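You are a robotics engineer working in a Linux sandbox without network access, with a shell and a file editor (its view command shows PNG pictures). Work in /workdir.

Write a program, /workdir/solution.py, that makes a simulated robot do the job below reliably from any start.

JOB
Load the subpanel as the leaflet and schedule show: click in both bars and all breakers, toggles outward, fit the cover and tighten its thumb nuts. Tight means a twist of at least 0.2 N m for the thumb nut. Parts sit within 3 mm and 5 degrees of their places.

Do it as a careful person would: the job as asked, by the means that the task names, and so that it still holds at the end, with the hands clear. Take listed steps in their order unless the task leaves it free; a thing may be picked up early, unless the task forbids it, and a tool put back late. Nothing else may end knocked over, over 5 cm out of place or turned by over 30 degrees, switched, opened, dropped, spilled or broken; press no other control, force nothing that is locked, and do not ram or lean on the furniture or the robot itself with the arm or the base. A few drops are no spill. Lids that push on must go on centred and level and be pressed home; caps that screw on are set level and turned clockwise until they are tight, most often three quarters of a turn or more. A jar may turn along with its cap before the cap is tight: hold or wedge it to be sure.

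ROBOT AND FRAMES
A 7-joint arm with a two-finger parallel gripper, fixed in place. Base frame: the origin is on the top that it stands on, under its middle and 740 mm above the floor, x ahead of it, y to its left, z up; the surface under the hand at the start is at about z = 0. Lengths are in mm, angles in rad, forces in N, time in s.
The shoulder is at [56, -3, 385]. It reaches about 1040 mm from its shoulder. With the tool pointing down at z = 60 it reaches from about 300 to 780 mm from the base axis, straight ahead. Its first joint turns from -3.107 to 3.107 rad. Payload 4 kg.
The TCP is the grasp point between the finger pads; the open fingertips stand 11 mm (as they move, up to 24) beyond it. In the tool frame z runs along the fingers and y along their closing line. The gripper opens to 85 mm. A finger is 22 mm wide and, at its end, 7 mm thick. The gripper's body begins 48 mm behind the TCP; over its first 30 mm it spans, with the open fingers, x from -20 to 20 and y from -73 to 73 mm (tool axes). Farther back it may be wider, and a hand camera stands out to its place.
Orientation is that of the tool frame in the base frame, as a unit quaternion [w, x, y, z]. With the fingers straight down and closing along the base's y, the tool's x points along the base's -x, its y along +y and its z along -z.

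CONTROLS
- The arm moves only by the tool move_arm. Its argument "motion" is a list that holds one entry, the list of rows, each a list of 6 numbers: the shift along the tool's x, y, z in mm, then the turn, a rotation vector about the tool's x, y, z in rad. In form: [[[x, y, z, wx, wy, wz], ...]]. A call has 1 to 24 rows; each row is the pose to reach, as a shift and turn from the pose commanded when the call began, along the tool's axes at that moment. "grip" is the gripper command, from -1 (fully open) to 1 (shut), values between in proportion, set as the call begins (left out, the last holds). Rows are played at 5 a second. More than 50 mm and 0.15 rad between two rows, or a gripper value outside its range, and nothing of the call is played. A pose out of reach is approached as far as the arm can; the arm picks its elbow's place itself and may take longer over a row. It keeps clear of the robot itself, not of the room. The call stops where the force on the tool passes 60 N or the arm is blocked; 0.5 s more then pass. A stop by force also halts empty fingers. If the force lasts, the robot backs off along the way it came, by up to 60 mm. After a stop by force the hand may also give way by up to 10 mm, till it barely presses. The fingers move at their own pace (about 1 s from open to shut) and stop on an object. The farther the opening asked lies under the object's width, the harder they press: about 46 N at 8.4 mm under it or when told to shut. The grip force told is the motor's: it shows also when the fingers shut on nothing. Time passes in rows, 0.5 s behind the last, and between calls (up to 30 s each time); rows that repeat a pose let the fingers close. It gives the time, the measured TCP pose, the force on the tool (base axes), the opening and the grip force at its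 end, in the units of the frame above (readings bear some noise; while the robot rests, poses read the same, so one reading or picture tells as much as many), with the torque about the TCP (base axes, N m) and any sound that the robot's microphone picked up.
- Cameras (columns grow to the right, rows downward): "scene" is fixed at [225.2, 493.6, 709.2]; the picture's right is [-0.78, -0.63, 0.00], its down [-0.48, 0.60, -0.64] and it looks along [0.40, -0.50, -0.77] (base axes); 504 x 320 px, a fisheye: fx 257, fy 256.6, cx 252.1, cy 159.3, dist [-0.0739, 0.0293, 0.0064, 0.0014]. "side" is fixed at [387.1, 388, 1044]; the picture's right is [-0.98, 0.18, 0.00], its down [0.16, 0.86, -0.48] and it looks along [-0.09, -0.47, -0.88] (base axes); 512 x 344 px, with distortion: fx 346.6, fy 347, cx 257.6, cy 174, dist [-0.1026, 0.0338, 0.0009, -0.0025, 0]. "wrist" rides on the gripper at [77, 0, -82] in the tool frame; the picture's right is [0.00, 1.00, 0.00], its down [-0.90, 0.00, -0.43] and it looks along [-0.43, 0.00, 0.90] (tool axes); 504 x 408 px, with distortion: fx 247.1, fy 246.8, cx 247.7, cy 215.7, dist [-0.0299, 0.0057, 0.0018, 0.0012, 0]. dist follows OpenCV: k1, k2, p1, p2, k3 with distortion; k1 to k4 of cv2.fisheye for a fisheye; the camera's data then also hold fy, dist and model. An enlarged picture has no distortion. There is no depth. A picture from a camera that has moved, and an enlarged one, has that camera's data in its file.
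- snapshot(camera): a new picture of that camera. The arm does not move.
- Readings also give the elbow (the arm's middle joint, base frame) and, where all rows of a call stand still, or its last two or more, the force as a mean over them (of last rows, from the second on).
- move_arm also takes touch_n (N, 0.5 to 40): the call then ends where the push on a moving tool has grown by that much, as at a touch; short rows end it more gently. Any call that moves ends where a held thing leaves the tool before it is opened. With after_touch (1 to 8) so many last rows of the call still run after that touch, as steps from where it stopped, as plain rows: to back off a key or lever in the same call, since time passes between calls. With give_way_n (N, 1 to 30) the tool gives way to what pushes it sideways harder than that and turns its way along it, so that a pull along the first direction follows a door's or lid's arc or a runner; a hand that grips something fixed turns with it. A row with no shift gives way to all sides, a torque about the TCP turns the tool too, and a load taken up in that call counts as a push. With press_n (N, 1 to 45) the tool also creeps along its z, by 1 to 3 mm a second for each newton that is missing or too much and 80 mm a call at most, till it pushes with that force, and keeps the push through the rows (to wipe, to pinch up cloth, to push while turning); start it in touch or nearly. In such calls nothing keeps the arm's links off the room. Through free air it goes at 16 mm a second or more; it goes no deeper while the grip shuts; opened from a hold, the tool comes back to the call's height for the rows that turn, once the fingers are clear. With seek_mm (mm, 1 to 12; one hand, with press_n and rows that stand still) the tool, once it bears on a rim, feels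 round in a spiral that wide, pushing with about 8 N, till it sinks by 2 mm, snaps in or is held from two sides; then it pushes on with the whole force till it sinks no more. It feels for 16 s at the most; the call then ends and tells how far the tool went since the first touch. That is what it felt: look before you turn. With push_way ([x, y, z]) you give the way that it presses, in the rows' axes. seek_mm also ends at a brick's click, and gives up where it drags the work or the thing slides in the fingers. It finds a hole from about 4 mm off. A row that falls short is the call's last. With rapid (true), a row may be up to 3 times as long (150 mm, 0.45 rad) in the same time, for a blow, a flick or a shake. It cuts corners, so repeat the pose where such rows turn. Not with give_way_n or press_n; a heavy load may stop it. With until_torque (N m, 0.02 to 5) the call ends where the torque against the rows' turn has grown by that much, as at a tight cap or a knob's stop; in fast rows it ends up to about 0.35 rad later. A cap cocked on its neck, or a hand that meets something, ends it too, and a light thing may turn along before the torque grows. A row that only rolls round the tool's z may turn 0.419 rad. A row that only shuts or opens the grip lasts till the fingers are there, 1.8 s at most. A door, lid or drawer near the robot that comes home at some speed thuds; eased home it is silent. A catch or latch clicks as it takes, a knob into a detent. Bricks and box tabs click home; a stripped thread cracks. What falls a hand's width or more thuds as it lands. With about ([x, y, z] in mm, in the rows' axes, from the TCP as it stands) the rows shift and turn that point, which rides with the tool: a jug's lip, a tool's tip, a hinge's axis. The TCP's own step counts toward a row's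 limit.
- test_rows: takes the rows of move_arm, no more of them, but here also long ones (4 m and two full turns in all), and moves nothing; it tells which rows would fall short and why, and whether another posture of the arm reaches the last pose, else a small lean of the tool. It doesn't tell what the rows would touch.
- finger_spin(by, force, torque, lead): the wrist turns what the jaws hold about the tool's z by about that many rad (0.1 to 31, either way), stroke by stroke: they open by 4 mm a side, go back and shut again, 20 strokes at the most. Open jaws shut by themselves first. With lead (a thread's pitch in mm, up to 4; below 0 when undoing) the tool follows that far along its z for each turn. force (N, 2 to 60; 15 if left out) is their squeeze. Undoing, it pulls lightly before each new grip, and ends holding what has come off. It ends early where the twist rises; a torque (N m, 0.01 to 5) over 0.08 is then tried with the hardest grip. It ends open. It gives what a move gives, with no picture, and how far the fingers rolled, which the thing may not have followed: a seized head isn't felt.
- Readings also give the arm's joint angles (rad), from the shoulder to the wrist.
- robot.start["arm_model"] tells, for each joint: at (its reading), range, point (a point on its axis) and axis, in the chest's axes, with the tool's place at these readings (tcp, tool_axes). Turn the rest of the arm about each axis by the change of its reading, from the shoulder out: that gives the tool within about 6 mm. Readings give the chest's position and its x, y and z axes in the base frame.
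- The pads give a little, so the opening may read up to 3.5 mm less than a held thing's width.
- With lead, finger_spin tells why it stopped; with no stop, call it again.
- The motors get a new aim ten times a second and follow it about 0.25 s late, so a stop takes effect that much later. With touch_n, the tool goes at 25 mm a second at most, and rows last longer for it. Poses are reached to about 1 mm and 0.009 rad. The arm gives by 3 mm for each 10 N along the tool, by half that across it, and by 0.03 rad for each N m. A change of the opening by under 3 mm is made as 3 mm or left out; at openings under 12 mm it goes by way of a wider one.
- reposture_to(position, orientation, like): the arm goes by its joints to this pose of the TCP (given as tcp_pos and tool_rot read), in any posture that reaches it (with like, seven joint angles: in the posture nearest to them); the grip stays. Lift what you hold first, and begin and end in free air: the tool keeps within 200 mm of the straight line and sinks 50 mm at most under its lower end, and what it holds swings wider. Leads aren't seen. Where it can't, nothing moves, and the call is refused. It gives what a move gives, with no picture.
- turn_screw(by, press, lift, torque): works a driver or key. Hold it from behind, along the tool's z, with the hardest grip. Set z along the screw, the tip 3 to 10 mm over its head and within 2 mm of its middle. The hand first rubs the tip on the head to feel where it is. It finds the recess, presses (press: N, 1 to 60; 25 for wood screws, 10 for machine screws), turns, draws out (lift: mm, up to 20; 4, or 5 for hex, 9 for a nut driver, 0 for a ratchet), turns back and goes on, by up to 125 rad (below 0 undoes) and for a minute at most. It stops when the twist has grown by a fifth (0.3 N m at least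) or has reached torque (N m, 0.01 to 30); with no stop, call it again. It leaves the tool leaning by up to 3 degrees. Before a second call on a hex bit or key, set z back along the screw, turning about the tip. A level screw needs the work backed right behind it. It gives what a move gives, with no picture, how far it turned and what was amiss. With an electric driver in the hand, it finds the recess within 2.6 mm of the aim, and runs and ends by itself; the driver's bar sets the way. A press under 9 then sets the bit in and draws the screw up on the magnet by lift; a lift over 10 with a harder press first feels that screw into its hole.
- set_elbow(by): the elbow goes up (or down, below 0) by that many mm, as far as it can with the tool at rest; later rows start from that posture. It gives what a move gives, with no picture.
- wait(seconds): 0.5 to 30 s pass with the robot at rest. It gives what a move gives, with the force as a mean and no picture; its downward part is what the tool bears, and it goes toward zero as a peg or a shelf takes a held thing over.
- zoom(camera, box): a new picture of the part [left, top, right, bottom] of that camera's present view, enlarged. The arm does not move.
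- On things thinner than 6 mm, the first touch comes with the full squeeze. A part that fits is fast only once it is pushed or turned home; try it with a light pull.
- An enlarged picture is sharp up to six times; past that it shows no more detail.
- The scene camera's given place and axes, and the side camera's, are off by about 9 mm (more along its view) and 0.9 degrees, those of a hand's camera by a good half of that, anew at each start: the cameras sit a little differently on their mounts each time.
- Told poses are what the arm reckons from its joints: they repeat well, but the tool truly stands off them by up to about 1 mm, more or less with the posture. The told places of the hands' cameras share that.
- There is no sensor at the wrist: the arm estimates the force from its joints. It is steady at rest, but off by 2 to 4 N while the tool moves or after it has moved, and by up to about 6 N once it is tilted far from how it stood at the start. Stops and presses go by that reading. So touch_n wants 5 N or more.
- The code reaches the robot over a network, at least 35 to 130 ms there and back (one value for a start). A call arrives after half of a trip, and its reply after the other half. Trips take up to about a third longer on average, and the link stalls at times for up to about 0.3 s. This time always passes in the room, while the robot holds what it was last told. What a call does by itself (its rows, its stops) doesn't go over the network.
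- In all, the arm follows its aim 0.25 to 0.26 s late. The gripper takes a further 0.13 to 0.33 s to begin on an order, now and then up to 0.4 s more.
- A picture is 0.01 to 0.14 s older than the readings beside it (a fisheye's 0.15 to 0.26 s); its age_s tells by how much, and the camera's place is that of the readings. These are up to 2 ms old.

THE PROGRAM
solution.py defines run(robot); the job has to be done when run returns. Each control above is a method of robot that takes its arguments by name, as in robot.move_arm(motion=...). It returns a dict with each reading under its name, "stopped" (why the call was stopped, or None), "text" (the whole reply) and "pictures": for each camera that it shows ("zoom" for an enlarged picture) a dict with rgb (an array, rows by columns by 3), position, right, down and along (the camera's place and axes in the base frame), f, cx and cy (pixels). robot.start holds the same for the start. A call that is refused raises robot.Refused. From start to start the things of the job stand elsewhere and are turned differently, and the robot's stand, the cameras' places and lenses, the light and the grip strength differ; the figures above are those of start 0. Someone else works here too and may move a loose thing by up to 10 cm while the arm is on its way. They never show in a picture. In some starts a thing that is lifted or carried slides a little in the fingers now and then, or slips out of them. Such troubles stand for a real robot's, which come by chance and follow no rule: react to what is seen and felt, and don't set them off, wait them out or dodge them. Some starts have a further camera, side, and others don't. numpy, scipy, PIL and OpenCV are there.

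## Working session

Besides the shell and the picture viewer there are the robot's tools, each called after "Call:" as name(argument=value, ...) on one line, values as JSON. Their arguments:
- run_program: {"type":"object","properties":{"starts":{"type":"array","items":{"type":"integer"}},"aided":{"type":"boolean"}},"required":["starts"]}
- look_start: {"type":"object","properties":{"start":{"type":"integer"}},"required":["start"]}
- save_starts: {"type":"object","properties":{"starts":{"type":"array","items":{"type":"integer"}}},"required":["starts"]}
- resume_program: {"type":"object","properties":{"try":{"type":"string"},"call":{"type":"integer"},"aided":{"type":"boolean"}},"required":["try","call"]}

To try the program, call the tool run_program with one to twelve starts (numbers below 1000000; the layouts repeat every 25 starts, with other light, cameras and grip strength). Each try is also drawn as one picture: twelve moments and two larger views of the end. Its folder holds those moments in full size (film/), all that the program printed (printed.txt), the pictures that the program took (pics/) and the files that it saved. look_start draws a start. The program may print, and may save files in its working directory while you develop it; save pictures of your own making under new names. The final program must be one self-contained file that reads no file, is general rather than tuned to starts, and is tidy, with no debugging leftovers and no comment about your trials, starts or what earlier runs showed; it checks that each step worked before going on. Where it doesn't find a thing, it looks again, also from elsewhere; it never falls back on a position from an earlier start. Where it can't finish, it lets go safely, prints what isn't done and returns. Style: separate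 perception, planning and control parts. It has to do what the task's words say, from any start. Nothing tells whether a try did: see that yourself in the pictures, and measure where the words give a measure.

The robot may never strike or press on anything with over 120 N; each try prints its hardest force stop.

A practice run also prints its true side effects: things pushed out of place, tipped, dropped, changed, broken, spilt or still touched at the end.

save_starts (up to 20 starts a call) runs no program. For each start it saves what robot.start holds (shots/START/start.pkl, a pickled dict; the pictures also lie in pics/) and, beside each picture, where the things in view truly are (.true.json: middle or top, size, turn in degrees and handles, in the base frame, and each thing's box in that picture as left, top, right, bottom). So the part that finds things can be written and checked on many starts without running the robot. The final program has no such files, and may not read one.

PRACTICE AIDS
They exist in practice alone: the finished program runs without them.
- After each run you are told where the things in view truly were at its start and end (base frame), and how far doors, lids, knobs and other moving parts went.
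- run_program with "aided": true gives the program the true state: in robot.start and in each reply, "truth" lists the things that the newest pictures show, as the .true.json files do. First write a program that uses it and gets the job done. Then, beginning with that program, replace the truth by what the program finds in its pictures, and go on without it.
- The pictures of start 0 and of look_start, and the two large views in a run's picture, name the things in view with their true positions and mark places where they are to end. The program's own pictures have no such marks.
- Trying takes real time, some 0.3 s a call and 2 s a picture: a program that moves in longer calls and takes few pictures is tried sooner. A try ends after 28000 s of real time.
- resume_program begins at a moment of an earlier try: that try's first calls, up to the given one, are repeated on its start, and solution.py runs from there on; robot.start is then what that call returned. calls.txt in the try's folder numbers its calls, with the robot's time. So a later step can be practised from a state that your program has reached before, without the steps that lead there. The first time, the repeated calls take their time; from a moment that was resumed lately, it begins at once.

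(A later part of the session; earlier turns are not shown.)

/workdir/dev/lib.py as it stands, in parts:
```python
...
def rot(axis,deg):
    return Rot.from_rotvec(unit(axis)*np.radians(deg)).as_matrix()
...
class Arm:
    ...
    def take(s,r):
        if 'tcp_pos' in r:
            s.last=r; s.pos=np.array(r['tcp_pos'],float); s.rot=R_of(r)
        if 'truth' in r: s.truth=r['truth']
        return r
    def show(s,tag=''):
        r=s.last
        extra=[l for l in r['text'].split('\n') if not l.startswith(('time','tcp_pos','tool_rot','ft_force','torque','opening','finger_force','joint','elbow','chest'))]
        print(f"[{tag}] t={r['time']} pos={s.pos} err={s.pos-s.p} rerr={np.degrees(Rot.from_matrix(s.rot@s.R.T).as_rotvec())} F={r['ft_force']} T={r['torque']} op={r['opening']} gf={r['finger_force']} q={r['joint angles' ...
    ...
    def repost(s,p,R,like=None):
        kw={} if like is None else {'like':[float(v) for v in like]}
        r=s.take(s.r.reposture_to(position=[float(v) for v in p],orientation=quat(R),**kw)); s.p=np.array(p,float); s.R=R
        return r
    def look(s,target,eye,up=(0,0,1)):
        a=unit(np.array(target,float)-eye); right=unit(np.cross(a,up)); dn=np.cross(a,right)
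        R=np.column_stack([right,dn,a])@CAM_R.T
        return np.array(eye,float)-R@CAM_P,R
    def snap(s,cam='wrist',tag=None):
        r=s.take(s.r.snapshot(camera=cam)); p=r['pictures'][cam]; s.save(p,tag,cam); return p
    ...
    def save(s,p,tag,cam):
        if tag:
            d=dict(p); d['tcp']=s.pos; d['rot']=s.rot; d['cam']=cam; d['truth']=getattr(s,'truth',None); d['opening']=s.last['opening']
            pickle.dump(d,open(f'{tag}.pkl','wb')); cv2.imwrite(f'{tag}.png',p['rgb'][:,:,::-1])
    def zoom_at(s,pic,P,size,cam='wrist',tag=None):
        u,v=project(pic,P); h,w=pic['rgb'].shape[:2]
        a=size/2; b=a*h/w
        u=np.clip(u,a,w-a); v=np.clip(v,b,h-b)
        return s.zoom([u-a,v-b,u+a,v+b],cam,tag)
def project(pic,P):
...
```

View /workdir/tmp/a.png

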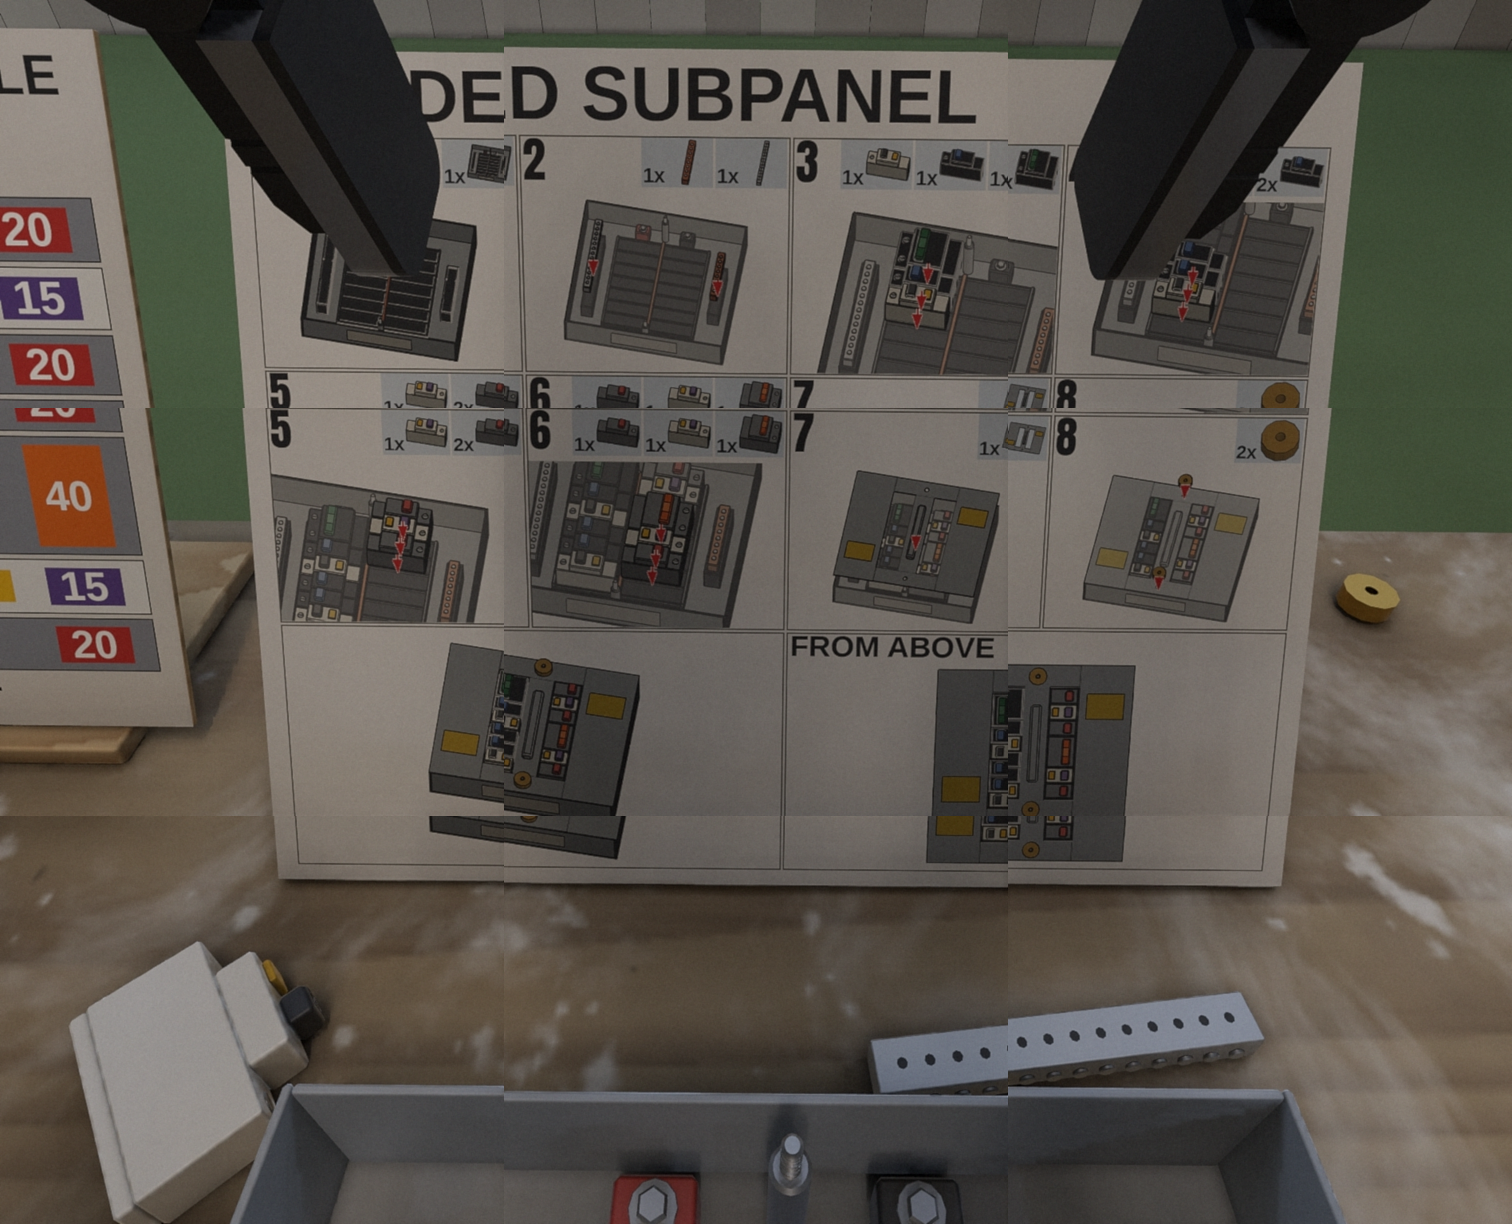

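View /workdir/tmp/b.png

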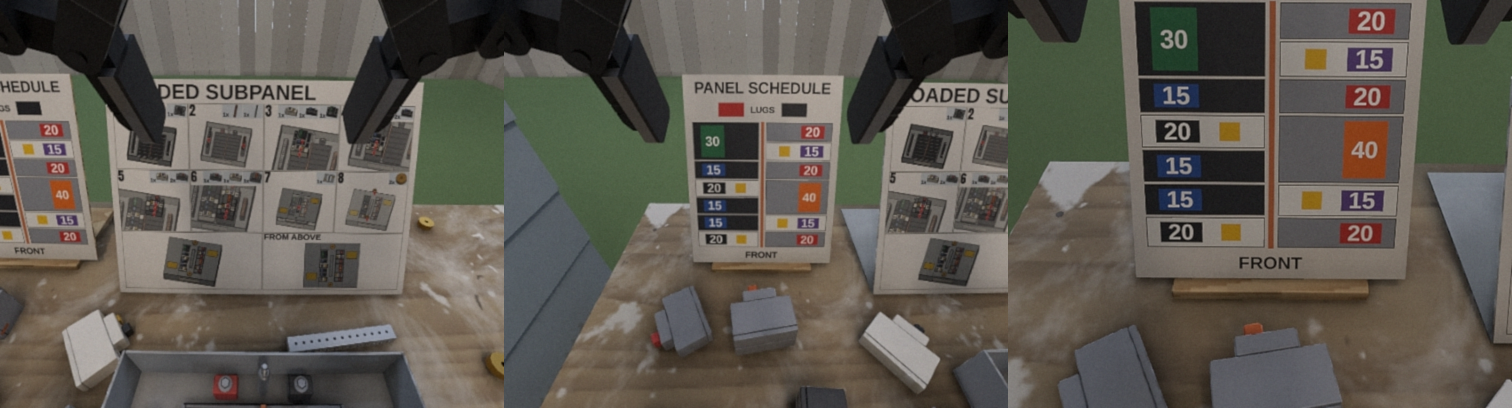

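```bash
cd /workdir; cat > dev/kin0.py <<'EOF'
import pickle, numpy as np, json
from scipy.spatial.transform import Rotation as Rot
np.set_printoptions(precision=2,suppress=True,linewidth=200)
def zero(m):
    P=np.array(m['point']);A=np.array(m['axis']);A/=np.linalg.norm(A,axis=1)[:,None];t=np.array(m['tcp']);X=np.array(m['tool_axes'])
    for i in range(6,-1,-1):
        R=Rot.from_rotvec(-A[i]*m['at'][i]).as_matrix()
        t=R@(t-P[i])+P[i]; X=X@R.T
        for j in range(i+1,7):
            P[j]=R@(P[j]-P[i])+P[i];A[j]=R@A[j]
    return P,A,t,X
for s in range(25):
    d=pickle.load(open(f'shots/{s}/start.pkl','rb'))
    P,A,t,X=zero(d['arm_model'])
    if s<2: print(P,A,t,X,d['arm_model']['range'])
    th={}
    for c in ['scene','side','wrist']:
        for t_ in json.load(open(f'shots/{s}/pics/000_{c}.true.json'))['things']:
            th[(t_['name'],tuple(t_['centre']))]=t_
    pan=[v for v in th.values() if v['name']=='subpanel'][0]
    cov=[v for v in th.values() if v['name']=='panel cover'][0]
    a=np.radians(pan['yaw']+90); f=np.array([np.cos(a),np.sin(a)])
    stud=np.array(pan['centre'][:2])-f*105
    rs=sorted(int(np.hypot(v['centre'][0]-60,v['centre'][1])) for v in th.values() if 'breaker' in v['name'])
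    print(s,d['chest position'],t,d['joint angles'],'stud r',int(np.hypot(*(stud-[60,0]))),'cover r',int(np.hypot(cov['centre'][0]-60,cov['centre'][1])),rs[:3],rs[-2:])
EOF
python3 dev/kin0.py
```

```text
[[  60.      0.   -128.3 ]
 [  60.05   -5.36    0.  ]
 [  60.03  -11.78  210.36]
 [  59.97   -5.42  420.76]
 [  59.99    1.03  629.19]
 [  59.96    1.21  735.14]
 [  59.96    1.34  902.54]] [[ 0.  0.  1.]
 [ 0.  1.  0.]
 [ 0. -0. -1.]
 [ 0.  1. -0.]
 [ 0. -0. -1.]
 [ 0.  1. -0.]
 [ 0. -0. -1.]] [  59.95    1.35 1044.64] [[-1.  0. -0.]
 [-0. -1.  0.]
 [-0.  0.  1.]] [[-3.05433, 3.05433], [-2.19911, 2.19911], [-3.05433, 3.05433], [0.03491, 2.53073], [-3.05433, 3.05433], [-2.04204, 2.04204], [-3.05433, 3.05433]]
0 [-0.1, -0.1, 384.7] [  59.95    1.35 1044.64] [-0.941, 0.463, 0.054, 1.562, -0.026, 1.117, -2.142] stud r 203 cover r 506 [112, 168, 230] [540, 607]
[[  60.      0.   -128.3 ]
 [  60.03   -5.39    0.  ]
 [  59.97  -11.8   210.41]
 [  60.01   -5.39  420.78]
 [  59.99    0.95  629.15]
 [  59.98    1.11  735.11]
 [  60.01    1.28  902.61]] [[ 0.  0.  1.]
 [ 0.  1.  0.]
 [ 0. -0. -1.]
 [-0.  1.  0.]
 [ 0.  0. -1.]
 [-0.  1.  0.]
 [ 0.  0. -1.]] [  59.99    1.22 1044.61] [[-1. -0. -0.]
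 [ 0. -1. -0.]
 [-0. -0.  1.]] [[-3.05433, 3.05433], [-2.19911, 2.19911], [-3.05433, 3.05433], [0.03491, 2.53073], [-3.05433, 3.05433], [-2.04204, 2.04204], [-3.05433, 3.05433]]
1 [0.1, 0.0, 384.8] [  59.99    1.22 1044.61] [0.541, 0.478, -0.162, 1.358, 0.079, 1.312, 2.436] stud r 133 cover r 328 [307, 314, 397] [623, 648]
2 [0.1, 0.1, 384.7] [  59.99    1.44 1044.61] [1.613, 0.426, -0.11, 1.538, 0.047, 1.182, 1.408] stud r 196 cover r 270 [364, 398, 421] [717, 776]
3 [0.0, 0.2, 384.9] [  60.      1.43 1044.62] [1.201, 0.59, 0.003, 1.415, -0.002, 1.136, 1.944] stud r 135 cover r 333 [268, 359, 418] [610, 684]
4 [-0.1, -0.1, 384.8] [  59.91    1.37 1044.61] [-0.098, 0.607, -0.712, 1.532, 0.419, 1.159, 2.445] stud r 289 cover r 252 [377, 486, 506] [795, 890]
5 [-0.0, -0.2, 384.9] [  59.92    1.26 1044.66] [0.661, 0.401, -0.141, 1.491, 0.058, 1.253, 2.33] stud r 176 cover r 284 [333, 364, 397] [673, 689]
6 [0.1, 0.0, 384.7] [  60.19    1.53 1044.72] [-0.562, 0.735, -0.972, 1.546, 0.635, 1.203, 2.618] stud r 187 cover r 259 [335, 398, 465] [732, 766]
7 [-0.0, -0.0, 385.0] [  60.13    1.13 1044.63] [0.679, 0.874, 1.454, 1.55, -0.869, 1.494, -2.342] stud r 200 cover r 292 [279, 406, 421] [700, 772]
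8 [0.0, -0.1, 384.8] [  60.17    1.29 1044.68] [0.318, 0.543, -0.417, 1.459, 0.229, 1.187, 2.375] stud r 176 cover r 303 [308, 351, 414] [658, 725]
9 [-0.1, 0.2, 384.8] [  59.86    1.35 1044.68] [-0.539, 0.709, -0.986, 1.513, 0.611, 1.248, 2.611] stud r 143 cover r 317 [334, 347, 406] [662, 689]
10 [-0.1, -0.1, 384.9] [  60.1     1.27 1044.62] [1.318, 0.407, -0.103, 1.632, 0.045, 1.107, 1.71] stud r 208 cover r 288 [264, 365, 417] [685, 785]
11 [-0.0, -0.0, 384.8] [  60.06    1.36 1044.73] [0.346, 0.476, 0.895, 1.548, -0.38, 1.299, -2.545] stud r 194 cover r 403 [167, 263, 306] [586, 612]
12 [0.1, -0.0, 384.9] [  59.76    1.41 1044.6 ] [1.038, 0.302, -0.103, 1.772, 0.035, 1.068, 1.986] stud r 206 cover r 258 [304, 384, 444] [732, 755]
13 [0.1, 0.2, 384.9] [  59.99    1.4  1044.58] [1.436, 0.379, -0.148, 1.705, 0.065, 1.061, 1.538] stud r 289 cover r 235 [399, 485, 513] [766, 794]
14 [-0.0, 0.1, 384.8] [  59.79    1.35 1044.69] [0.234, 0.496, -0.457, 1.379, 0.218, 1.318, 2.442] stud r 274 cover r 265 [415, 486, 517] [789, 812]
15 [0.0, 0.1, 384.9] [  60.04    1.29 1044.62] [-0.054, 0.534, 0.592, 1.536, -0.316, 1.166, -2.435] stud r 212 cover r 317 [340, 417, 466] [723, 754]
16 [0.1, -0.1, 384.8] [  59.8     1.31 1044.58] [0.562, 0.466, -0.183, 1.735, 0.101, 0.949, 2.356] stud r 247 cover r 279 [426, 468, 505] [727, 811]
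17 [0.2, 0.1, 384.9] [  59.94    1.31 1044.57] [-0.002, 0.353, -0.693, 1.689, 0.239, 1.187, 2.389] stud r 289 cover r 272 [451, 512, 520] [784, 813]
18 [0.0, 0.1, 384.8] [  59.99    1.52 1044.65] [1.347, 0.464, -0.178, 1.677, 0.094, 1.007, 1.583] stud r 289 cover r 235 [298, 508, 518] [837, 890]
19 [-0.2, 0.1, 384.8] [  59.98    1.35 1044.69] [1.047, 0.332, -0.063, 1.611, 0.023, 1.197, 2.026] stud r 141 cover r 369 [277, 322, 359] [607, 667]
20 [-0.0, -0.1, 384.9] [  59.73    1.28 1044.55] [0.728, 0.435, -0.166, 1.826, 0.089, 0.888, 2.208] stud r 186 cover r 306 [355, 393, 440] [741, 761]
21 [-0.1, 0.2, 384.8] [  60.15    1.37 1044.65] [-0.524, 0.721, -1.005, 1.518, 0.628, 1.248, 2.573] stud r 208 cover r 298 [343, 391, 414] [650, 762]
22 [-0.1, -0.1, 384.6] [  60.09    1.33 1044.7 ] [1.286, 0.309, -0.054, 1.618, 0.017, 1.215, 1.796] stud r 229 cover r 265 [310, 457, 482] [763, 774]
23 [-0.1, -0.1, 384.9] [  60.14    1.3  1044.78] [1.164, 0.463, -0.077, 1.445, 0.035, 1.234, 1.897] stud r 228 cover r 281 [430, 456, 473] [742, 797]
24 [-0.1, 0.2, 384.7] [  59.86    1.23 1044.55] [-0.625, 0.768, -1.206, 1.438, 0.717, 1.419, 2.552] stud r 174 cover r 266 [403, 442, 448] [708, 734]
```

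```bash
cd /workdir; cat >> dev/lib.py <<'EOF'

# ---- kinematics (zero pose screws)
JP=np.array([[60,0,256.5],[60,-5.4,384.8],[60,-11.8,595.2],[60,-5.4,805.6],[60,1.0,1014],[60,1.2,1119.9],[60,1.3,1287.4]])
JA=np.array([[0,0,1],[0,1,0],[0,0,-1],[0,1,0],[0,0,-1],[0,1,0],[0,0,-1.]])
T0=np.array([60,1.3,1429.4]); X0=np.diag([-1,-1,1.])
LO=np.array([-3.054,-2.199,-3.054,.035,-3.054,-2.042,-3.054]);HI=np.array([3.054,2.199,3.054,2.531,3.054,2.042,3.054])
def _r(a,t):
    K=np.array([[0,-a[2],a[1]],[a[2],0,-a[0]],[-a[1],a[0],0]]); return np.eye(3)+np.sin(t)*K+(1-np.cos(t))*K@K
def fk(q):
    R=np.eye(3);t=np.zeros(3);P=[];A=[]
    for i in range(7):
        P.append(R@JP[i]+t);A.append(R@JA[i]); Ri=_r(JA[i],q[i]); t=t+R@(JP[i]-Ri@JP[i]); R=R@Ri
    return R@T0+t,R@X0,np.array(P),np.array(A)
def ik(p,R,q0,n=60,m=0.03):
    q=np.array(q0,float)
    for it in range(n):
        t,X,P,A=fk(q); e=np.r_[(p-t)/300,Rot.from_matrix(R@X.T).as_rotvec()]
        J=np.vstack([np.cross(A,t-P).T/300,A.T])
        if np.linalg.norm(e)<1e-3 and it>0: return q,True
        dq=J.T@np.linalg.solve(J@J.T+1e-3*np.eye(6),e); dq*=min(1,0.4/np.abs(dq).max())
        q=np.clip(q+dq,LO+m,HI-m)
    return q,False
def best_q(p,R):
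    w=p-R[:,2]*309.5; a=np.arctan2(w[1],w[0]-60); out=[]
    for q7 in(-2,0,2):
      for q5,q6 in((0,1),(0,-1),(1.3,1),(-1.3,1)):
        q,ok=ik(p,R,[a,.5,0,1.6,q5,q6,q7])
        if ok: out.append((abs(q[2])*2+max(0,abs(q[4])-1.5)+max(0,abs(q[6])-2.2)*2+(q[1]<-.6)*5,q))
    return min(out,key=lambda o:o[0])[1] if out else None
EOF
cat > solution.py <<'EOF'
import sys; sys.path.insert(0,'/workdir/dev')
from lib import *
def run(robot):
    a=Arm(robot)
    print(fk(robot.start['joint angles'])[:2],a.pos,a.rot)
    C=np.array([310,100,30.])
    k=0
    for eye,up in [([330,100,330],(-1,0,0)),([330,100,330],(0,1,0)),([330,100,330],(0,-1,0)),([400,100,300],(1,0,0)),([200,100,300],(-1,0,0)),([330,280,280],(0,0,-1)),([330,-80,280],(0,0,-1)),([450,220,280],(0,0,1)),([450,-20,280],(0,0,1))]:
        p,R=a.look(C,np.array(eye,float),up=up)
        q=best_q(p,R); print(eye,up,p,q)
        if q is None: continue
        try: a.repost(p,R,q)
        except robot.Refused as e: print('refused',e); continue
        a.show()
        pic=a.snap(tag=f'v{k}')
        for n,P in enumerate([[380,180,30],[380,20,30],[240,180,30],[240,20,30]]):
            a.zoom_at(pic,P,200,tag=f'v{k}_{n}')
        k+=1
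EOF
```

```text
(no output)
```

Call:
run_program(starts=[8])

```text
start 8: the program ran to its end; ended at 81 s after 48 calls; force stops 0; side effects: none; picture: runs/006_start8/film.png
truly, at the start (base frame, mm): subpanel middle [310.0, 100.0, 42.0], turned -90.0 degrees; panel cover middle [254.0, -234.0, 9.0], turned -92.0 degrees; neutral bar middle [469.0, -1.0, 7.0], turned 7.0 degrees; ground bar middle [503.0, -310.0, 7.0], turned -79.0 degrees; dryer breaker middle [370.0, 407.0, 25.0], turned -4.0 degrees; fifteen amp breaker middle [284.0, 457.0, 34.0], turned -88.0 degrees; ground fault breaker middle [96.0, 306.0, 12.0], turned -78.0 degrees; fifteen amp breaker middle [240.0, 633.0, 12.0], turned -148.0 degrees; fifteen amp breaker middle [200.0, 503.0, 12.0], turned -44.0 degrees; ground fault breaker middle [462.0, 301.0, 12.0], turned 42.0 degrees; twenty amp breaker middle [486.0, 587.0, 12.0], turned -151.0 degrees; arc fault breaker middle [88.0, 418.0, 12.0], turned -173.0 degrees; twenty amp breaker middle [350.0, 561.0, 12.0], turned -99.0 degrees; range breaker middle [491.0, 477.0, 25.0], turned 100.0 degrees; arc fault breaker middle [212.0, 317.0, 12.0], turned 119.0 degrees; twenty amp breaker middle [360.0, 286.0, 12.0], turned 33.0 degrees
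truly, at the end (base frame, mm): subpanel middle [310.0, 100.0, 42.0], turned -90.0 degrees; panel cover middle [254.0, -234.0, 9.0], turned -92.0 degrees; neutral bar middle [469.0, -1.0, 7.0], turned 7.0 degrees; ground bar middle [503.0, -310.0, 7.0], turned -79.0 degrees; dryer breaker middle [370.0, 407.0, 25.0], turned -4.0 degrees; fifteen amp breaker middle [284.0, 457.0, 34.0], turned -88.0 degrees; ground fault breaker middle [96.0, 306.0, 12.0], turned -78.0 degrees; fifteen amp breaker middle [240.0, 633.0, 12.0], turned -148.0 degrees; fifteen amp breaker middle [200.0, 503.0, 12.0], turned -44.0 degrees; ground fault breaker middle [462.0, 301.0, 12.0], turned 42.0 degrees; twenty amp breaker middle [486.0, 587.0, 12.0], turned -151.0 degrees; arc fault breaker middle [88.0, 418.0, 12.0], turned -173.0 degrees; twenty amp breaker middle [350.0, 561.0, 12.0], turned -99.0 degrees; range breaker middle [491.0, 477.0, 25.0], turned 100.0 degrees; arc fault breaker middle [212.0, 317.0, 12.0], turned 119.0 degrees; twenty amp breaker middle [360.0, 286.0, 12.0], turned 33.0 degrees
6 268.8 320.6] [[-1.  0.  0.]
 [ 0.  1.  0.]
 [-0.  0. -1.]]
[330, 100, 330] (-1, 0, 0) [356.85 100.   220.77] [ 0.22  0.63  0.01  1.77  3.02 -1.24 -0.15]
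[] t=12.4 pos=[356.6 100.  220.5] err=[-0.25  0.   -0.27] rerr=[-0.11 -0.1   0.03] F=[-0.1, 1.3, 1.4] T=[-0.18, -0.01, -0.04] op=85.2 gf=0.1 q=[0.255, 0.632, 0.052, 1.777, 3.005, -1.241, -0.127] stop=None []
[330, 100, 330] (0, 1, 0) [322.87  65.95 223.03] [-0.4   0.36 -0.2   2.31 -0.55  0.72  2.22]
[] t=23.8 pos=[323.1  66.2 223.3] err=[0.23 0.25 0.27] rerr=[0.1  0.   0.03] F=[2.1, -0.4, -0.2] T=[0.05, 0.04, 0.14] op=85.2 gf=0.1 q=[-0.429, 0.365, -0.236, 2.306, -0.538, 0.714, 2.208] stop=None []
[330, 100, 330] (0, -1, 0) [322.87 134.05 223.03] [ 0.92  0.5   0.22  2.01  0.23  0.99 -2.42]
[] t=38.3 pos=[323.  133.7 222.6] err=[ 0.13 -0.35 -0.43] rerr=[ 0.23 -0.02 -0.12] F=[-1.8, -0.2, -1.7] T=[-0.16, 0.06, 0.12] op=85.2 gf=0.0 q=[0.944, 0.501, 0.258, 2.016, 0.206, 0.986, -2.396] stop=None []
[400, 100, 300] (1, 0, 0) [333.79 100.   209.07] [ 0.41  0.25  0.02  2.39  0.12  0.39 -0.5 ]
[] t=45.1 pos=[333.4 100.3 209.1] err=[-0.39  0.3   0.03] rerr=[-0.12 -0.2   0.11] F=[2.6, 0.7, -1.4] T=[-0.16, 0.52, 0.05] op=85.2 gf=0.1 q=[0.391, 0.251, -0.012, 2.393, 0.148, 0.384, -0.538] stop=None []
[200, 100, 300] (-1, 0, 0) [271.99 100.   213.57] [ 0.23  0.24 -0.21  2.39  0.04  0.58  2.67]
[] t=55.4 pos=[272.   99.7 213.2] err=[ 0.01 -0.3  -0.37] rerr=[ 0.1   0.26 -0.35] F=[0.7, 0.2, -1.5] T=[-0.01, 0.32, -0.19] op=85.2 gf=0.0 q=[0.175, 0.244, -0.264, 2.384, 0.061, 0.581, 2.651] stop=None []
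[330, 280, 280] (0, 0, -1) [320.01 190.08 213.16] [ 0.74  0.42 -0.    2.07  0.17  0.79  0.59]
[] t=62.6 pos=[319.9 190.4 213.4] err=[-0.11  0.32  0.24] rerr=[0.12 0.25 0.21] F=[0.2, 0.5, 0.4] T=[-0.13, 0.06, 0.04] op=85.2 gf=0.1 q=[0.724, 0.424, -0.019, 2.07, 0.171, 0.796, 0.592] stop=None []
[330, -80, 280] (0, 0, -1) [320.01   9.92 213.16] [-0.14  0.27  0.04  2.35 -0.33  0.6  -1.  ]
[] t=68.4 pos=[320.2   9.7 213.1] err=[ 0.19 -0.22 -0.06] rerr=[0.05 0.08 0.02] F=[1.3, 0.2, 0.5] T=[0.05, 0.31, -0.02] op=85.2 gf=0.0 q=[-0.134, 0.272, 0.051, 2.349, -0.337, 0.602, -0.991] stop=None []
[450, 220, 280] (0, 0, 1) [422.49 196.42 173.51] None
[450, -20, 280] (0, 0, 1) [422.49   3.58 173.51] [-0.33  1.16 -0.06  1.25 -0.33  1.75  2.83]
[] t=80.7 pos=[422.8   4.  173.6] err=[0.31 0.42 0.09] rerr=[-0.15  0.16  0.06] F=[2.2, -1.3, 2.1] T=[-0.23, -0.26, 0.13] op=85.2 gf=0.2 q=[-0.354, 1.168, -0.113, 1.243, -0.298, 1.744, 2.796] stop=None []
```

```bash
cd /workdir/runs/006_start8; cat > /workdir/dev/mos.py <<'EOF'
import cv2,numpy as np,sys
# mos.py out ncols scale files...
out,nc,sc=sys.argv[1],int(sys.argv[2]),float(sys.argv[3])
ims=[cv2.imread(f) for f in sys.argv[4:]]
h=max(i.shape[0] for i in ims);w=max(i.shape[1] for i in ims)
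L=[]
for f,i in zip(sys.argv[4:],ims):
    c=np.zeros((h,w,3),np.uint8); c[:i.shape[0],:i.shape[1]]=i; cv2.putText(c,f.split('/')[-1][:-4],(4,16),0,0.5,(0,255,255),1); L.append(c)
while len(L)%nc: L.append(np.zeros((h,w,3),np.uint8))
m=np.vstack([np.hstack(L[i:i+nc]) for i in range(0,len(L),nc)])
if sc!=1: m=cv2.resize(m,None,fx=sc,fy=sc,interpolation=cv2.INTER_AREA if sc<1 else cv2.INTER_CUBIC)
cv2.imwrite(out,m)
EOF
python3 /workdir/dev/mos.py /workdir/tmp/a.png 3 1 v0.png v0_0.png v0_1.png v5.png v0_2.png v0_3.png v6_0.png v7_2.png v4_1.png
```

```text
(no output)
```

View /workdir/tmp/a.png

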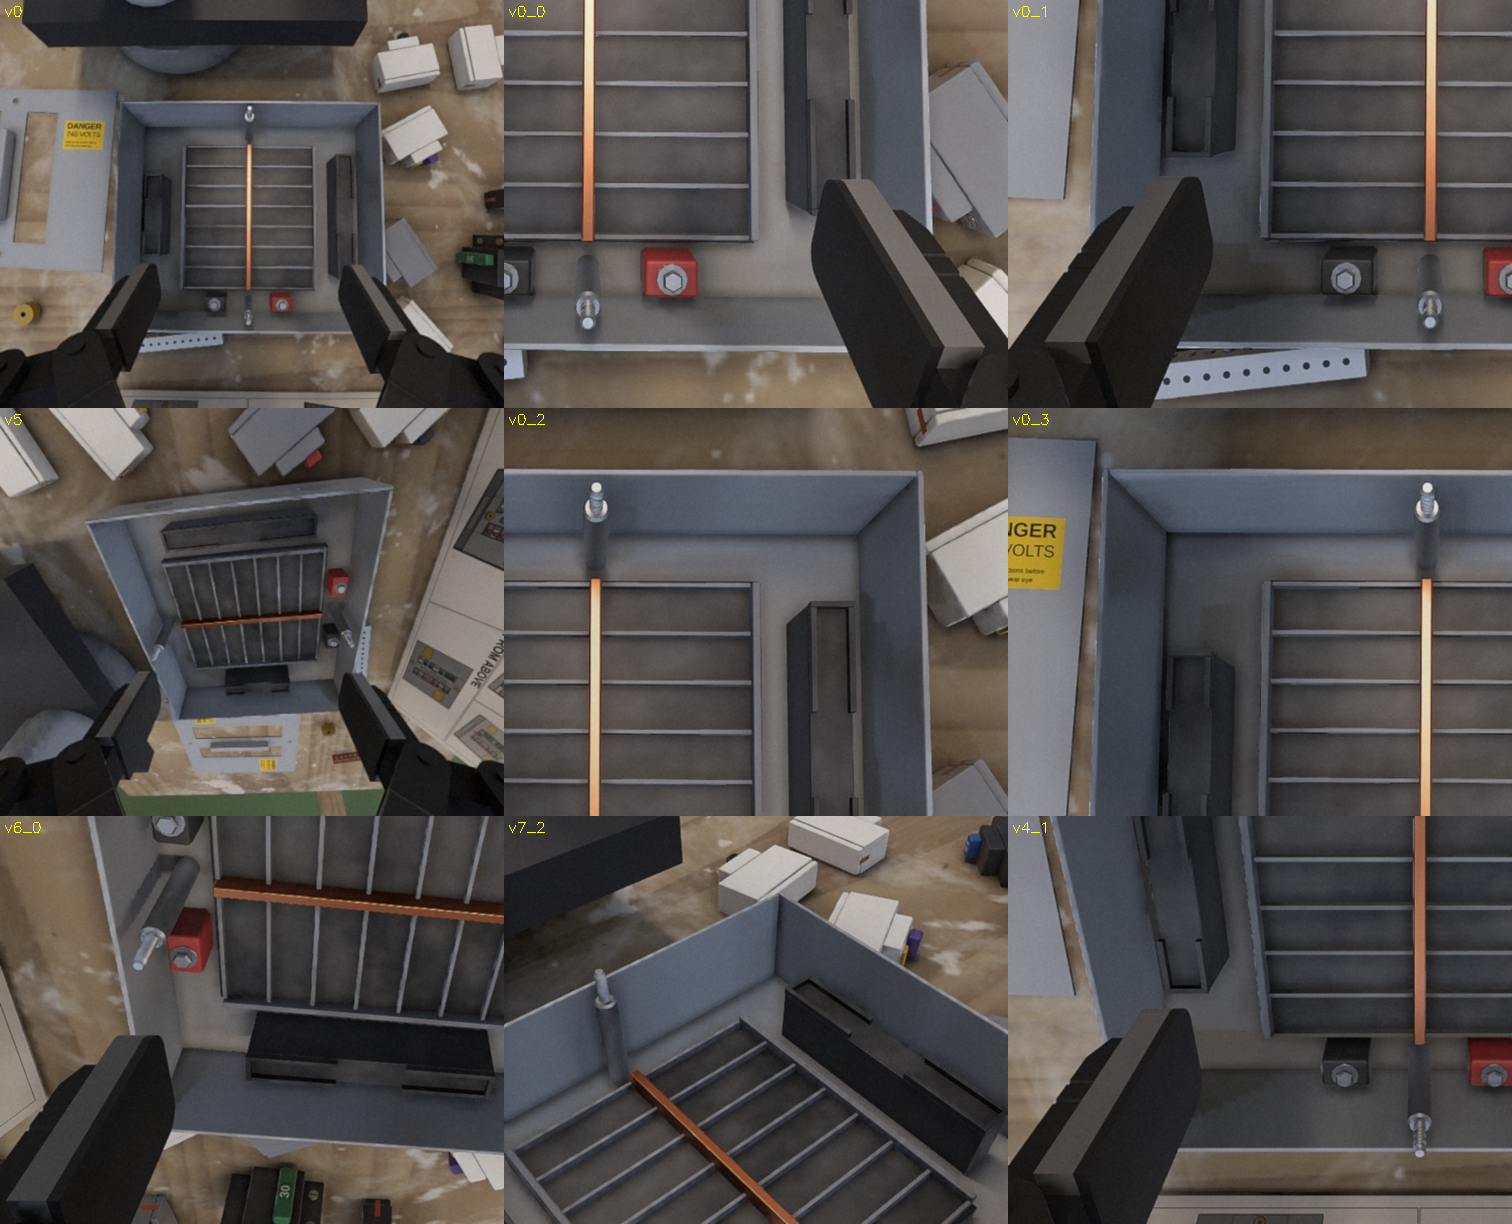

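```bash
cd /workdir; cat > dev/ba.py <<'EOF'
import sys; sys.path.insert(0,'/workdir/dev')
from lib import *
import glob, itertools
from scipy.optimize import least_squares
def norm_xy(p,uv):
    K=np.array([[p['f'],0,p['cx']],[0,p.get('fy',p['f']),p['cy']],[0,0,1]])
    return cv2.undistortPointsIter(np.asarray(uv,float).reshape(-1,1,2),K,np.array(p.get('dist',np.zeros(5)),float),None,None,(3,30,1e-9)).reshape(-1,2)
def axes(p):
    A=np.column_stack([p['right'],p['down'],p['along']]); u,_,vt=np.linalg.svd(A); return u@vt
def corr(p,x):
    A=axes(p); return p['position']+A@x[:3], A@Rot.from_rotvec(x[3:6]).as_matrix()
def fix(p,x):
    o,A=corr(p,x); q=dict(p); q.update(position=o,right=A[:,0],down=A[:,1],along=A[:,2]); return q
def calibrate(pics,verbose=True):
    sift=cv2.SIFT_create(contrastThreshold=0.01,enable_precise_upscale=True); F=[]
    for p in pics:
        g=cv2.cvtColor(p['rgb'],cv2.COLOR_RGB2GRAY); k,d=sift.detectAndCompute(g,None)
        F.append((np.c_[norm_xy(p,[q.pt for q in k]),np.ones(len(k))],d))
    M=[];bf=cv2.BFMatcher()
    for i,j in itertools.combinations(range(len(pics)),2):
        if np.linalg.norm(pics[i]['position']-pics[j]['position'])<3 and np.allclose(pics[i]['right'],pics[j]['right'],atol=.02): continue
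        m=[(a.queryIdx,a.trainIdx) for a,b in bf.knnMatch(F[i][1],F[j][1],k=2) if a.distance<0.7*b.distance]
        if len(m)>5: m=np.array(m); M.append((i,j,F[i][0][m[:,0]],F[j][0][m[:,1]]))
    def res(x,keep=None,pts=False):
        C=[corr(p,x) for p in pics]; out=[];X=[]
        for n,(i,j,a,b) in enumerate(M):
            (o1,A1),(o2,A2)=C[i],C[j]; d1=a@A1.T;d2=b@A2.T
            t=o2-o1; c=np.cross(d1,d2); e=c@t
            g1=(np.cross(d2,t)@A1)[:,:2]; g2=(np.cross(t,d1)@A2)[:,:2]
            r=e/np.sqrt((g1**2).sum(1)/pics[i]['f']**2+(g2**2).sum(1)/pics[j]['f']**2+1e-12)
            s=(np.cross(t,d2)*c).sum(1)/((c*c).sum(1)+1e-12); X.append(o1+d1*s[:,None]); out.append(r)
        r=np.concatenate(out); X=np.vstack(X)
        if pts: return r,X
        return r if keep is None else r[keep]
    x=np.zeros(6)
    for th in (15,5,2,1):
        r,X=res(x,pts=True); keep=(abs(r)<th)&(X[:,2]>-30)&(X[:,2]<120)
        s=least_squares(res,x,args=(keep,),loss='soft_l1',f_scale=th/3,x_scale=[1,1,1,.003,.003,.003]); x=s.x
        if verbose: print(th,keep.sum(),len(keep),'med',np.median(abs(res(x,keep))).round(3),x[:3],np.degrees(x[3:]))
    r,X=res(x,pts=True); keep=abs(r)<1
    z=X[keep,2]; z=z[abs(z)<6]
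    if verbose: print('table z',np.median(z),np.percentile(z,[25,75]),len(z))
    return x
if __name__=='__main__':
    d=sys.argv[1]
    for pat in ['v?.pkl','v?_?.pkl']:
        pics=[pickle.load(open(f,'rb')) for f in sorted(glob.glob(d+'/'+pat))]
        x=calibrate(pics)
    np.save(d+'/x.npy',x)
    for p in pics[::4]:
        print(p['rot'].T@(p['position']-p['tcp']), (p['rot'].T@axes(p)).round(4).ravel()*100,p['f'],p['cx'],p['cy'])
EOF
time python3 dev/ba.py runs/006_start8
```

```text
15 755 1886 med 0.327 [-1.61 -1.61  5.43] [-0.42  0.14 -0.57]
5 963 1886 med 0.304 [ 0.24 -0.58  5.43] [-0.29 -0.11 -0.45]
2 837 1886 med 0.255 [-0.77 -0.57  4.69] [-0.31  0.03 -0.55]
1 840 1886 med 0.258 [-0.79 -0.64  5.07] [-0.32  0.04 -0.57]
table z -0.4034167688637069 [-2.05  1.27] 296
15 1198 9548 med 0.735 [-1.09 -1.52  0.3 ] [-0.42  0.04 -0.69]
5 1726 9548 med 0.545 [0.25 0.07 0.54] [-0.15 -0.22 -0.18]
2 1055 9548 med 0.407 [-0.62 -1.11  0.46] [-0.36 -0.06 -0.5 ]
1 1055 9548 med 0.344 [-0.76 -1.28  0.26] [-0.38 -0.03 -0.52]
table z -1.4588265646091827 [-3.04  0.07] 137
[ 76.33   0.4  -81.47] [ -0.13 -90.25 -43.07 100.    -0.06  -0.18   0.14 -43.07  90.25] 613.3 81.8 57.2
[ 77.22   0.45 -80.79] [ -0.07 -90.21 -43.15 100.    -0.12   0.07  -0.12 -43.15  90.21] 609.3 107.4 369.8
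[ 76.19  -0.21 -81.7 ] [ -0.02 -90.36 -42.85 100.     0.03  -0.11   0.12 -42.85  90.36] 611.0 398.3 35.8
[ 77.13  -0.18 -81.42] [ -0.13 -90.35 -42.85 100.    -0.16   0.03  -0.1  -42.85  90.35] 606.4 441.5 358.1
[ 76.55   0.32 -81.17] [ -0.03 -90.27 -43.03 100.     0.01  -0.09   0.09 -43.03  90.27] 613.7 93.2 74.9
[ 77.37   0.43 -81.27] [ -0.11 -90.19 -43.19 100.    -0.12  -0.    -0.05 -43.19  90.19] 609.3 104.4 371.9
[ 76.34   0.02 -81.23] [ -0.07 -90.31 -42.95 100.     0.04  -0.25   0.24 -42.95  90.3 ] 612.7 390.7 99.7
[ 76.57   0.61 -81.58] [  0.01 -90.23 -43.11 100.     0.01   0.02  -0.01 -43.11  90.23] 612.7 39.1 202.9
real	0m16.761s
user	0m21.950s
sys	0m0.340s
```

```bash
cd /workdir; cat > solution.py <<'EOF'
import sys; sys.path.insert(0,'/workdir/dev')
from lib import *
def run(robot):
    a=Arm(robot)
    def view(tag,C,eye,up,zooms=(),snap=True):
        p,R=a.look(np.array(C,float),np.array(eye,float),up=up)
        q=best_q(p,R)
        if q is None: print('no ik',tag); return
        try: a.repost(p,R,q)
        except robot.Refused as e: print('refused',e); return
        p0,r0=a.pos,a.rot
        a.take(robot.wait(seconds=1))
        pic=a.snap(tag=tag)
        print(tag,a.pos-p0,np.degrees(Rot.from_matrix(a.rot@r0.T).as_rotvec()),a.rot.T@(pic['position']-a.pos),a.rot.T@pic['along']*100)
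        for n,(P,s) in enumerate(zooms): a.zoom_at(pic,P,s,tag=f'{tag}_{n}')
    B=[284,457,34]
    Z=[(B,130),([370,407,25],130),([200,503,12],130),([350,561,12],130)]
    view('b0',[300,470,0],[300,470,300],(-1,0,0),Z)
    view('b1',[300,470,0],[300,470,300],(0,1,0),Z)
    view('b2',[300,470,0],[300,470,300],(1,0,0),Z)
    view('b3',B,[140,457,230],(0,0,-1),Z)
    view('b4',B,[284,290,230],(0,0,-1),Z)
    view('b5',B,[284,620,230],(0,0,1),Z)
    view('b6',B,[420,457,250],(0,0,-1),Z)
    Z=[([254,-234,9],400),([254,-334,9],200),([254,-134,9],200),([503,-310,7],130),([469,-1,7],200)]
    view('c0',[330,-234,0],[330,-234,330],(-1,0,0),Z)
    view('c1',[330,-234,0],[330,-400,280],(0,0,-1),Z)
    view('c2',[330,-234,0],[330,-100,280],(0,0,-1),Z)
    view('c3',[400,-234,0],[200,-234,280],(0,0,-1),Z)
    view('c4',[400,-234,0],[470,-234,300],(0,0,1),Z)
EOF
```

```text
(no output)
```

Call:
run_program(starts=[8])

```text
start 8: the program ran to its end; ended at 106 s after 82 calls; force stops 0; side effects: none; picture: runs/007_start8/film.png
truly, at the start (base frame, mm): subpanel middle [310.0, 100.0, 42.0], turned -90.0 degrees; panel cover middle [254.0, -234.0, 9.0], turned -92.0 degrees; neutral bar middle [469.0, -1.0, 7.0], turned 7.0 degrees; ground bar middle [503.0, -310.0, 7.0], turned -79.0 degrees; dryer breaker middle [370.0, 407.0, 25.0], turned -4.0 degrees; fifteen amp breaker middle [284.0, 457.0, 34.0], turned -88.0 degrees; ground fault breaker middle [96.0, 306.0, 12.0], turned -78.0 degrees; fifteen amp breaker middle [240.0, 633.0, 12.0], turned -148.0 degrees; fifteen amp breaker middle [200.0, 503.0, 12.0], turned -44.0 degrees; ground fault breaker middle [462.0, 301.0, 12.0], turned 42.0 degrees; twenty amp breaker middle [486.0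, 587.0, 12.0], turned -151.0 degrees; arc fault breaker middle [88.0, 418.0, 12.0], turned -173.0 degrees; twenty amp breaker middle [350.0, 561.0, 12.0], turned -99.0 degrees; range breaker middle [491.0, 477.0, 25.0], turned 100.0 degrees; arc fault breaker middle [212.0, 317.0, 12.0], turned 119.0 degrees; twenty amp breaker middle [360.0, 286.0, 12.0], turned 33.0 degrees
truly, at the end (base frame, mm): subpanel middle [310.0, 100.0, 42.0], turned -90.0 degrees; panel cover middle [254.0, -234.0, 9.0], turned -92.0 degrees; neutral bar middle [469.0, -1.0, 7.0], turned 7.0 degrees; ground bar middle [503.0, -310.0, 7.0], turned -79.0 degrees; dryer breaker middle [370.0, 407.0, 25.0], turned -4.0 degrees; fifteen amp breaker middle [284.0, 457.0, 34.0], turned -88.0 degrees; ground fault breaker middle [96.0, 306.0, 12.0], turned -78.0 degrees; fifteen amp breaker middle [240.0, 633.0, 12.0], turned -148.0 degrees; fifteen amp breaker middle [200.0, 503.0, 12.0], turned -44.0 degrees; ground fault breaker middle [462.0, 301.0, 12.0], turned 42.0 degrees; twenty amp breaker middle [486.0, 587.0, 12.0], turned -151.0 degrees; arc fault breaker middle [88.0, 418.0, 12.0], turned -173.0 degrees; twenty amp breaker middle [350.0, 561.0, 12.0], turned -99.0 degrees; range breaker middle [491.0, 477.0, 25.0], turned 100.0 degrees; arc fault breaker middle [212.0, 317.0, 12.0], turned 119.0 degrees; twenty amp breaker middle [360.0, 286.0, 12.0], turned 33.0 degrees
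b0 [0.  0.2 0.9] [0.36 0.25 0.04] [ 76.49   0.31 -81.19] [-43.23  -0.11  90.17]
b1 [ 0.2 -0.1  0.1] [ 0.   -0.04  0.16] [ 77.05   0.28 -81.3 ] [-43.04   0.11  90.26]
b2 [-0.1 -0.1  0. ] [0. 0. 0.] [ 77.35  -0.42 -80.66] [-43.12   0.19  90.22]
b3 [-0.1  0.   0. ] [-0.11  0.12 -0.01] [ 76.47   0.35 -81.14] [-43.18  -0.08  90.2 ]
b4 [ 0.   0.4 -0.7] [-0.08  0.28 -0.29] [ 76.42  -0.5  -81.07] [-42.93  -0.01  90.31]
no ik b5
b6 [-0.1 -0.1  0. ] [-0.01  0.11 -0.11] [ 77.1   -0.69 -81.28] [-42.88   0.05  90.34]
c0 [ 0.   0.3 -0.1] [0.03 0.   0.11] [ 76.31   0.41 -81.27] [-43.12  -0.12  90.22]
c1 [0.1 0.1 0.1] [0. 0. 0.] [ 76.58  -0.82 -81.06] [-42.93   0.03  90.31]
c2 [0.1 0.  0. ] [0. 0. 0.] [ 77.4    0.71 -81.3 ] [-43.09  -0.17  90.24]
c3 [0. 0. 0.] [0. 0. 0.] [ 76.42   0.48 -81.33] [-43.05  -0.07  90.26]
c4 [-0.1 -0.2  0.1] [0. 0. 0.] [ 76.44   0.5  -81.51] [-43.11  -0.18  90.22]
```

```bash
cd /workdir; cat > dev/pcal.py <<'EOF'
import sys; sys.path.insert(0,'/workdir/dev')
from ba import *
def finger_mask(p):
    h,w=p['rgb'].shape[:2]; m=np.full((h,w),255,np.uint8)
    if 'dist' in p:
        cv2.fillPoly(m,[np.array([[0,325],[75,300],[130,245],[175,250],[175,310],[150,408],[0,408]]),np.array([[504,325],[420,300],[365,245],[320,250],[320,310],[345,408],[504,408]])],0)
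    return m
def ortho(p,lo,n,res=1.0,z=0):
    gx,gy=np.meshgrid(lo[0]+np.arange(n[0])*res,lo[1]+np.arange(n[1])*res)
    P=np.stack([gx,gy,np.full_like(gx,z)],-1); d=P-p['position']; dep=d@p['along']
    uv=project(p,P).astype(np.float32); bad=dep<0.55*np.linalg.norm(d,axis=-1); uv[bad]=-10
    im=cv2.remap(p['rgb'],uv[...,0],uv[...,1],cv2.INTER_CUBIC); m=cv2.remap(finger_mask(p),uv[...,0],uv[...,1],cv2.INTER_NEAREST)>0
    m&=np.linalg.norm(d,axis=-1)<1.6*p['position'][2]
    return im,m
def ground(p,P,x,q,z):
    o,A=corr(p,x); d=P@A.T; return o+d*((z-o[2])/d[:,2])[:,None]
def pcal(pics,verbose=True):
    x=np.zeros(7)
    for it,S in enumerate((14,4)):
        Q=[fix(p,x) for p in pics]
        c=np.array([p['position'][:2] for p in pics]); lo=c.min(0)-400; n=(c.max(0)+400-lo).astype(int)
        O=[]
        for q in Q:
            im,m=ortho(q,lo,n,z=x[6]); g=np.log(cv2.cvtColor(im,cv2.COLOR_RGB2GRAY).astype(np.float32)+10)
            g=cv2.GaussianBlur(g,(0,0),1.2)-cv2.GaussianBlur(g,(0,0),6)
            O.append((g,cv2.erode(m.astype(np.uint8),np.ones((45,45)))))
        M=[];H=14
        for i,j in itertools.combinations(range(len(pics)),2):
            both=O[i][1]&O[j][1]
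            if both.sum()<5000: continue
            pts=cv2.goodFeaturesToTrack(np.clip(O[i][0],-.06,.06),120,0.02,18,mask=both,blockSize=15)
            if pts is None: continue
            a=[];b=[]
            for u,v in pts.reshape(-1,2).astype(int):
                if min(u,v)<H+S or u>=n[0]-H-S or v>=n[1]-H-S: continue
                r=cv2.matchTemplate(O[j][0][v-H-S:v+H+S+1,u-H-S:u+H+S+1],O[i][0][v-H:v+H+1,u-H:u+H+1],cv2.TM_CCOEFF_NORMED)
                _,mx,_,(du,dv)=cv2.minMaxLoc(r)
                if mx<0.8 or not(0<du<2*S and 0<dv<2*S): continue
                su=(r[dv,du-1]-r[dv,du+1])/(2*(r[dv,du-1]+r[dv,du+1]-2*mx)); sv=(r[dv-1,du]-r[dv+1,du])/(2*(r[dv-1,du]+r[dv+1,du]-2*mx))
                a.append([lo[0]+u,lo[1]+v,x[6]]);b.append([lo[0]+u+du+su-S,lo[1]+v+dv+sv-S,x[6]])
            if len(a)>3: M.append((i,j,(np.array(a)-Q[i]['position'])@axes(Q[i]),(np.array(b)-Q[j]['position'])@axes(Q[j])))
        def res(x): return np.concatenate([(ground(pics[i],a,x,0,x[6])-ground(pics[j],b,x,0,x[6]))[:,:2].ravel() for i,j,a,b in M])
        for fs in (2,.5): s=least_squares(res,x,loss='cauchy',f_scale=fs,x_scale=[1,1,1,.003,.003,.003,1]); x=s.x
        r=res(x)
        if verbose: print(len(r)//2,'med',np.median(abs(r)).round(3),x[:3],np.degrees(x[3:6]),x[6].round(2))
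    if verbose>1:
        for i,j,a,b in M: print(i,j,len(a),np.median((ground(pics[i],a,x,0,x[6])-ground(pics[j],b,x,0,x[6]))[:,:2],axis=0))
    return x
if __name__=='__main__':
    L=lambda pat:[pickle.load(open(f,'rb')) for f in sorted(glob.glob(pat))]
    pcal(L('runs/007_start8/b?.pkl'),2); pcal(L('runs/007_start8/c?.pkl')); pcal(L('runs/006_start8/v?.pkl'))
    x=pcal(L('runs/007_start8/[bc]?.pkl')); np.save('tmp/x8.npy',x)
EOF
time python3 dev/pcal.py; cd runs/007_start8;  python3 /workdir/dev/mos.py /workdir/tmp/a.png 3 1 b0_0.png b3_0.png b4_0.png b6_0.png b4_1.png b2_1.png b0_2.png b3_2.png b6_3.png
```

```text
901 med 0.287 [-0.69 -0.43  4.65] [-0.29  0.   -0.31] 0.03
835 med 0.23 [-0.66 -0.48  4.28] [-0.3  -0.   -0.31] -0.08
0 1 116 [-0.22  0.05]
0 2 114 [-0.07 -0.2 ]
0 3 46 [-0.03 -0.14]
0 4 39 [-0.21 -0.03]
0 5 55 [-0.08 -0.05]
1 2 117 [ 0.14 -0.31]
1 3 49 [ 0.13 -0.13]
1 4 20 [-0.01 -0.18]
1 5 56 [ 0.19 -0.05]
2 3 37 [0.08 0.07]
2 4 35 [0.09 0.09]
2 5 58 [0.19 0.21]
3 4 32 [-0.08 -0.05]
3 5 35 [-0.13 -0.02]
4 5 26 [-0.03  0.13]
996 med 0.335 [-0.68 -0.68  1.48] [-0.35 -0.   -0.35] 0.0
957 med 0.322 [-0.73 -0.61  1.63] [-0.33  0.   -0.35] 0.01
1487 med 0.859 [ 0.07 -1.05 81.51] [-0.54 -0.12 -0.44] 20.92
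637 med 0.559 [ 0.06 -1.09 81.4 ] [-0.55 -0.12 -0.48] 21.19
1908 med 0.325 [-0.63 -0.54  2.23] [-0.31 -0.01 -0.33] -0.14
1789 med 0.281 [-0.66 -0.49  2.22] [-0.3  -0.   -0.34] -0.16/workdir/dev/pcal.py:11: RuntimeWarning: overflow encountered in cast
  uv=project(p,P).astype(np.float32); bad=dep<0.55*np.linalg.norm(d,axis=-1); uv[bad]=-10

real	0m16.087s
user	0m16.613s
sys	0m1.413s
```

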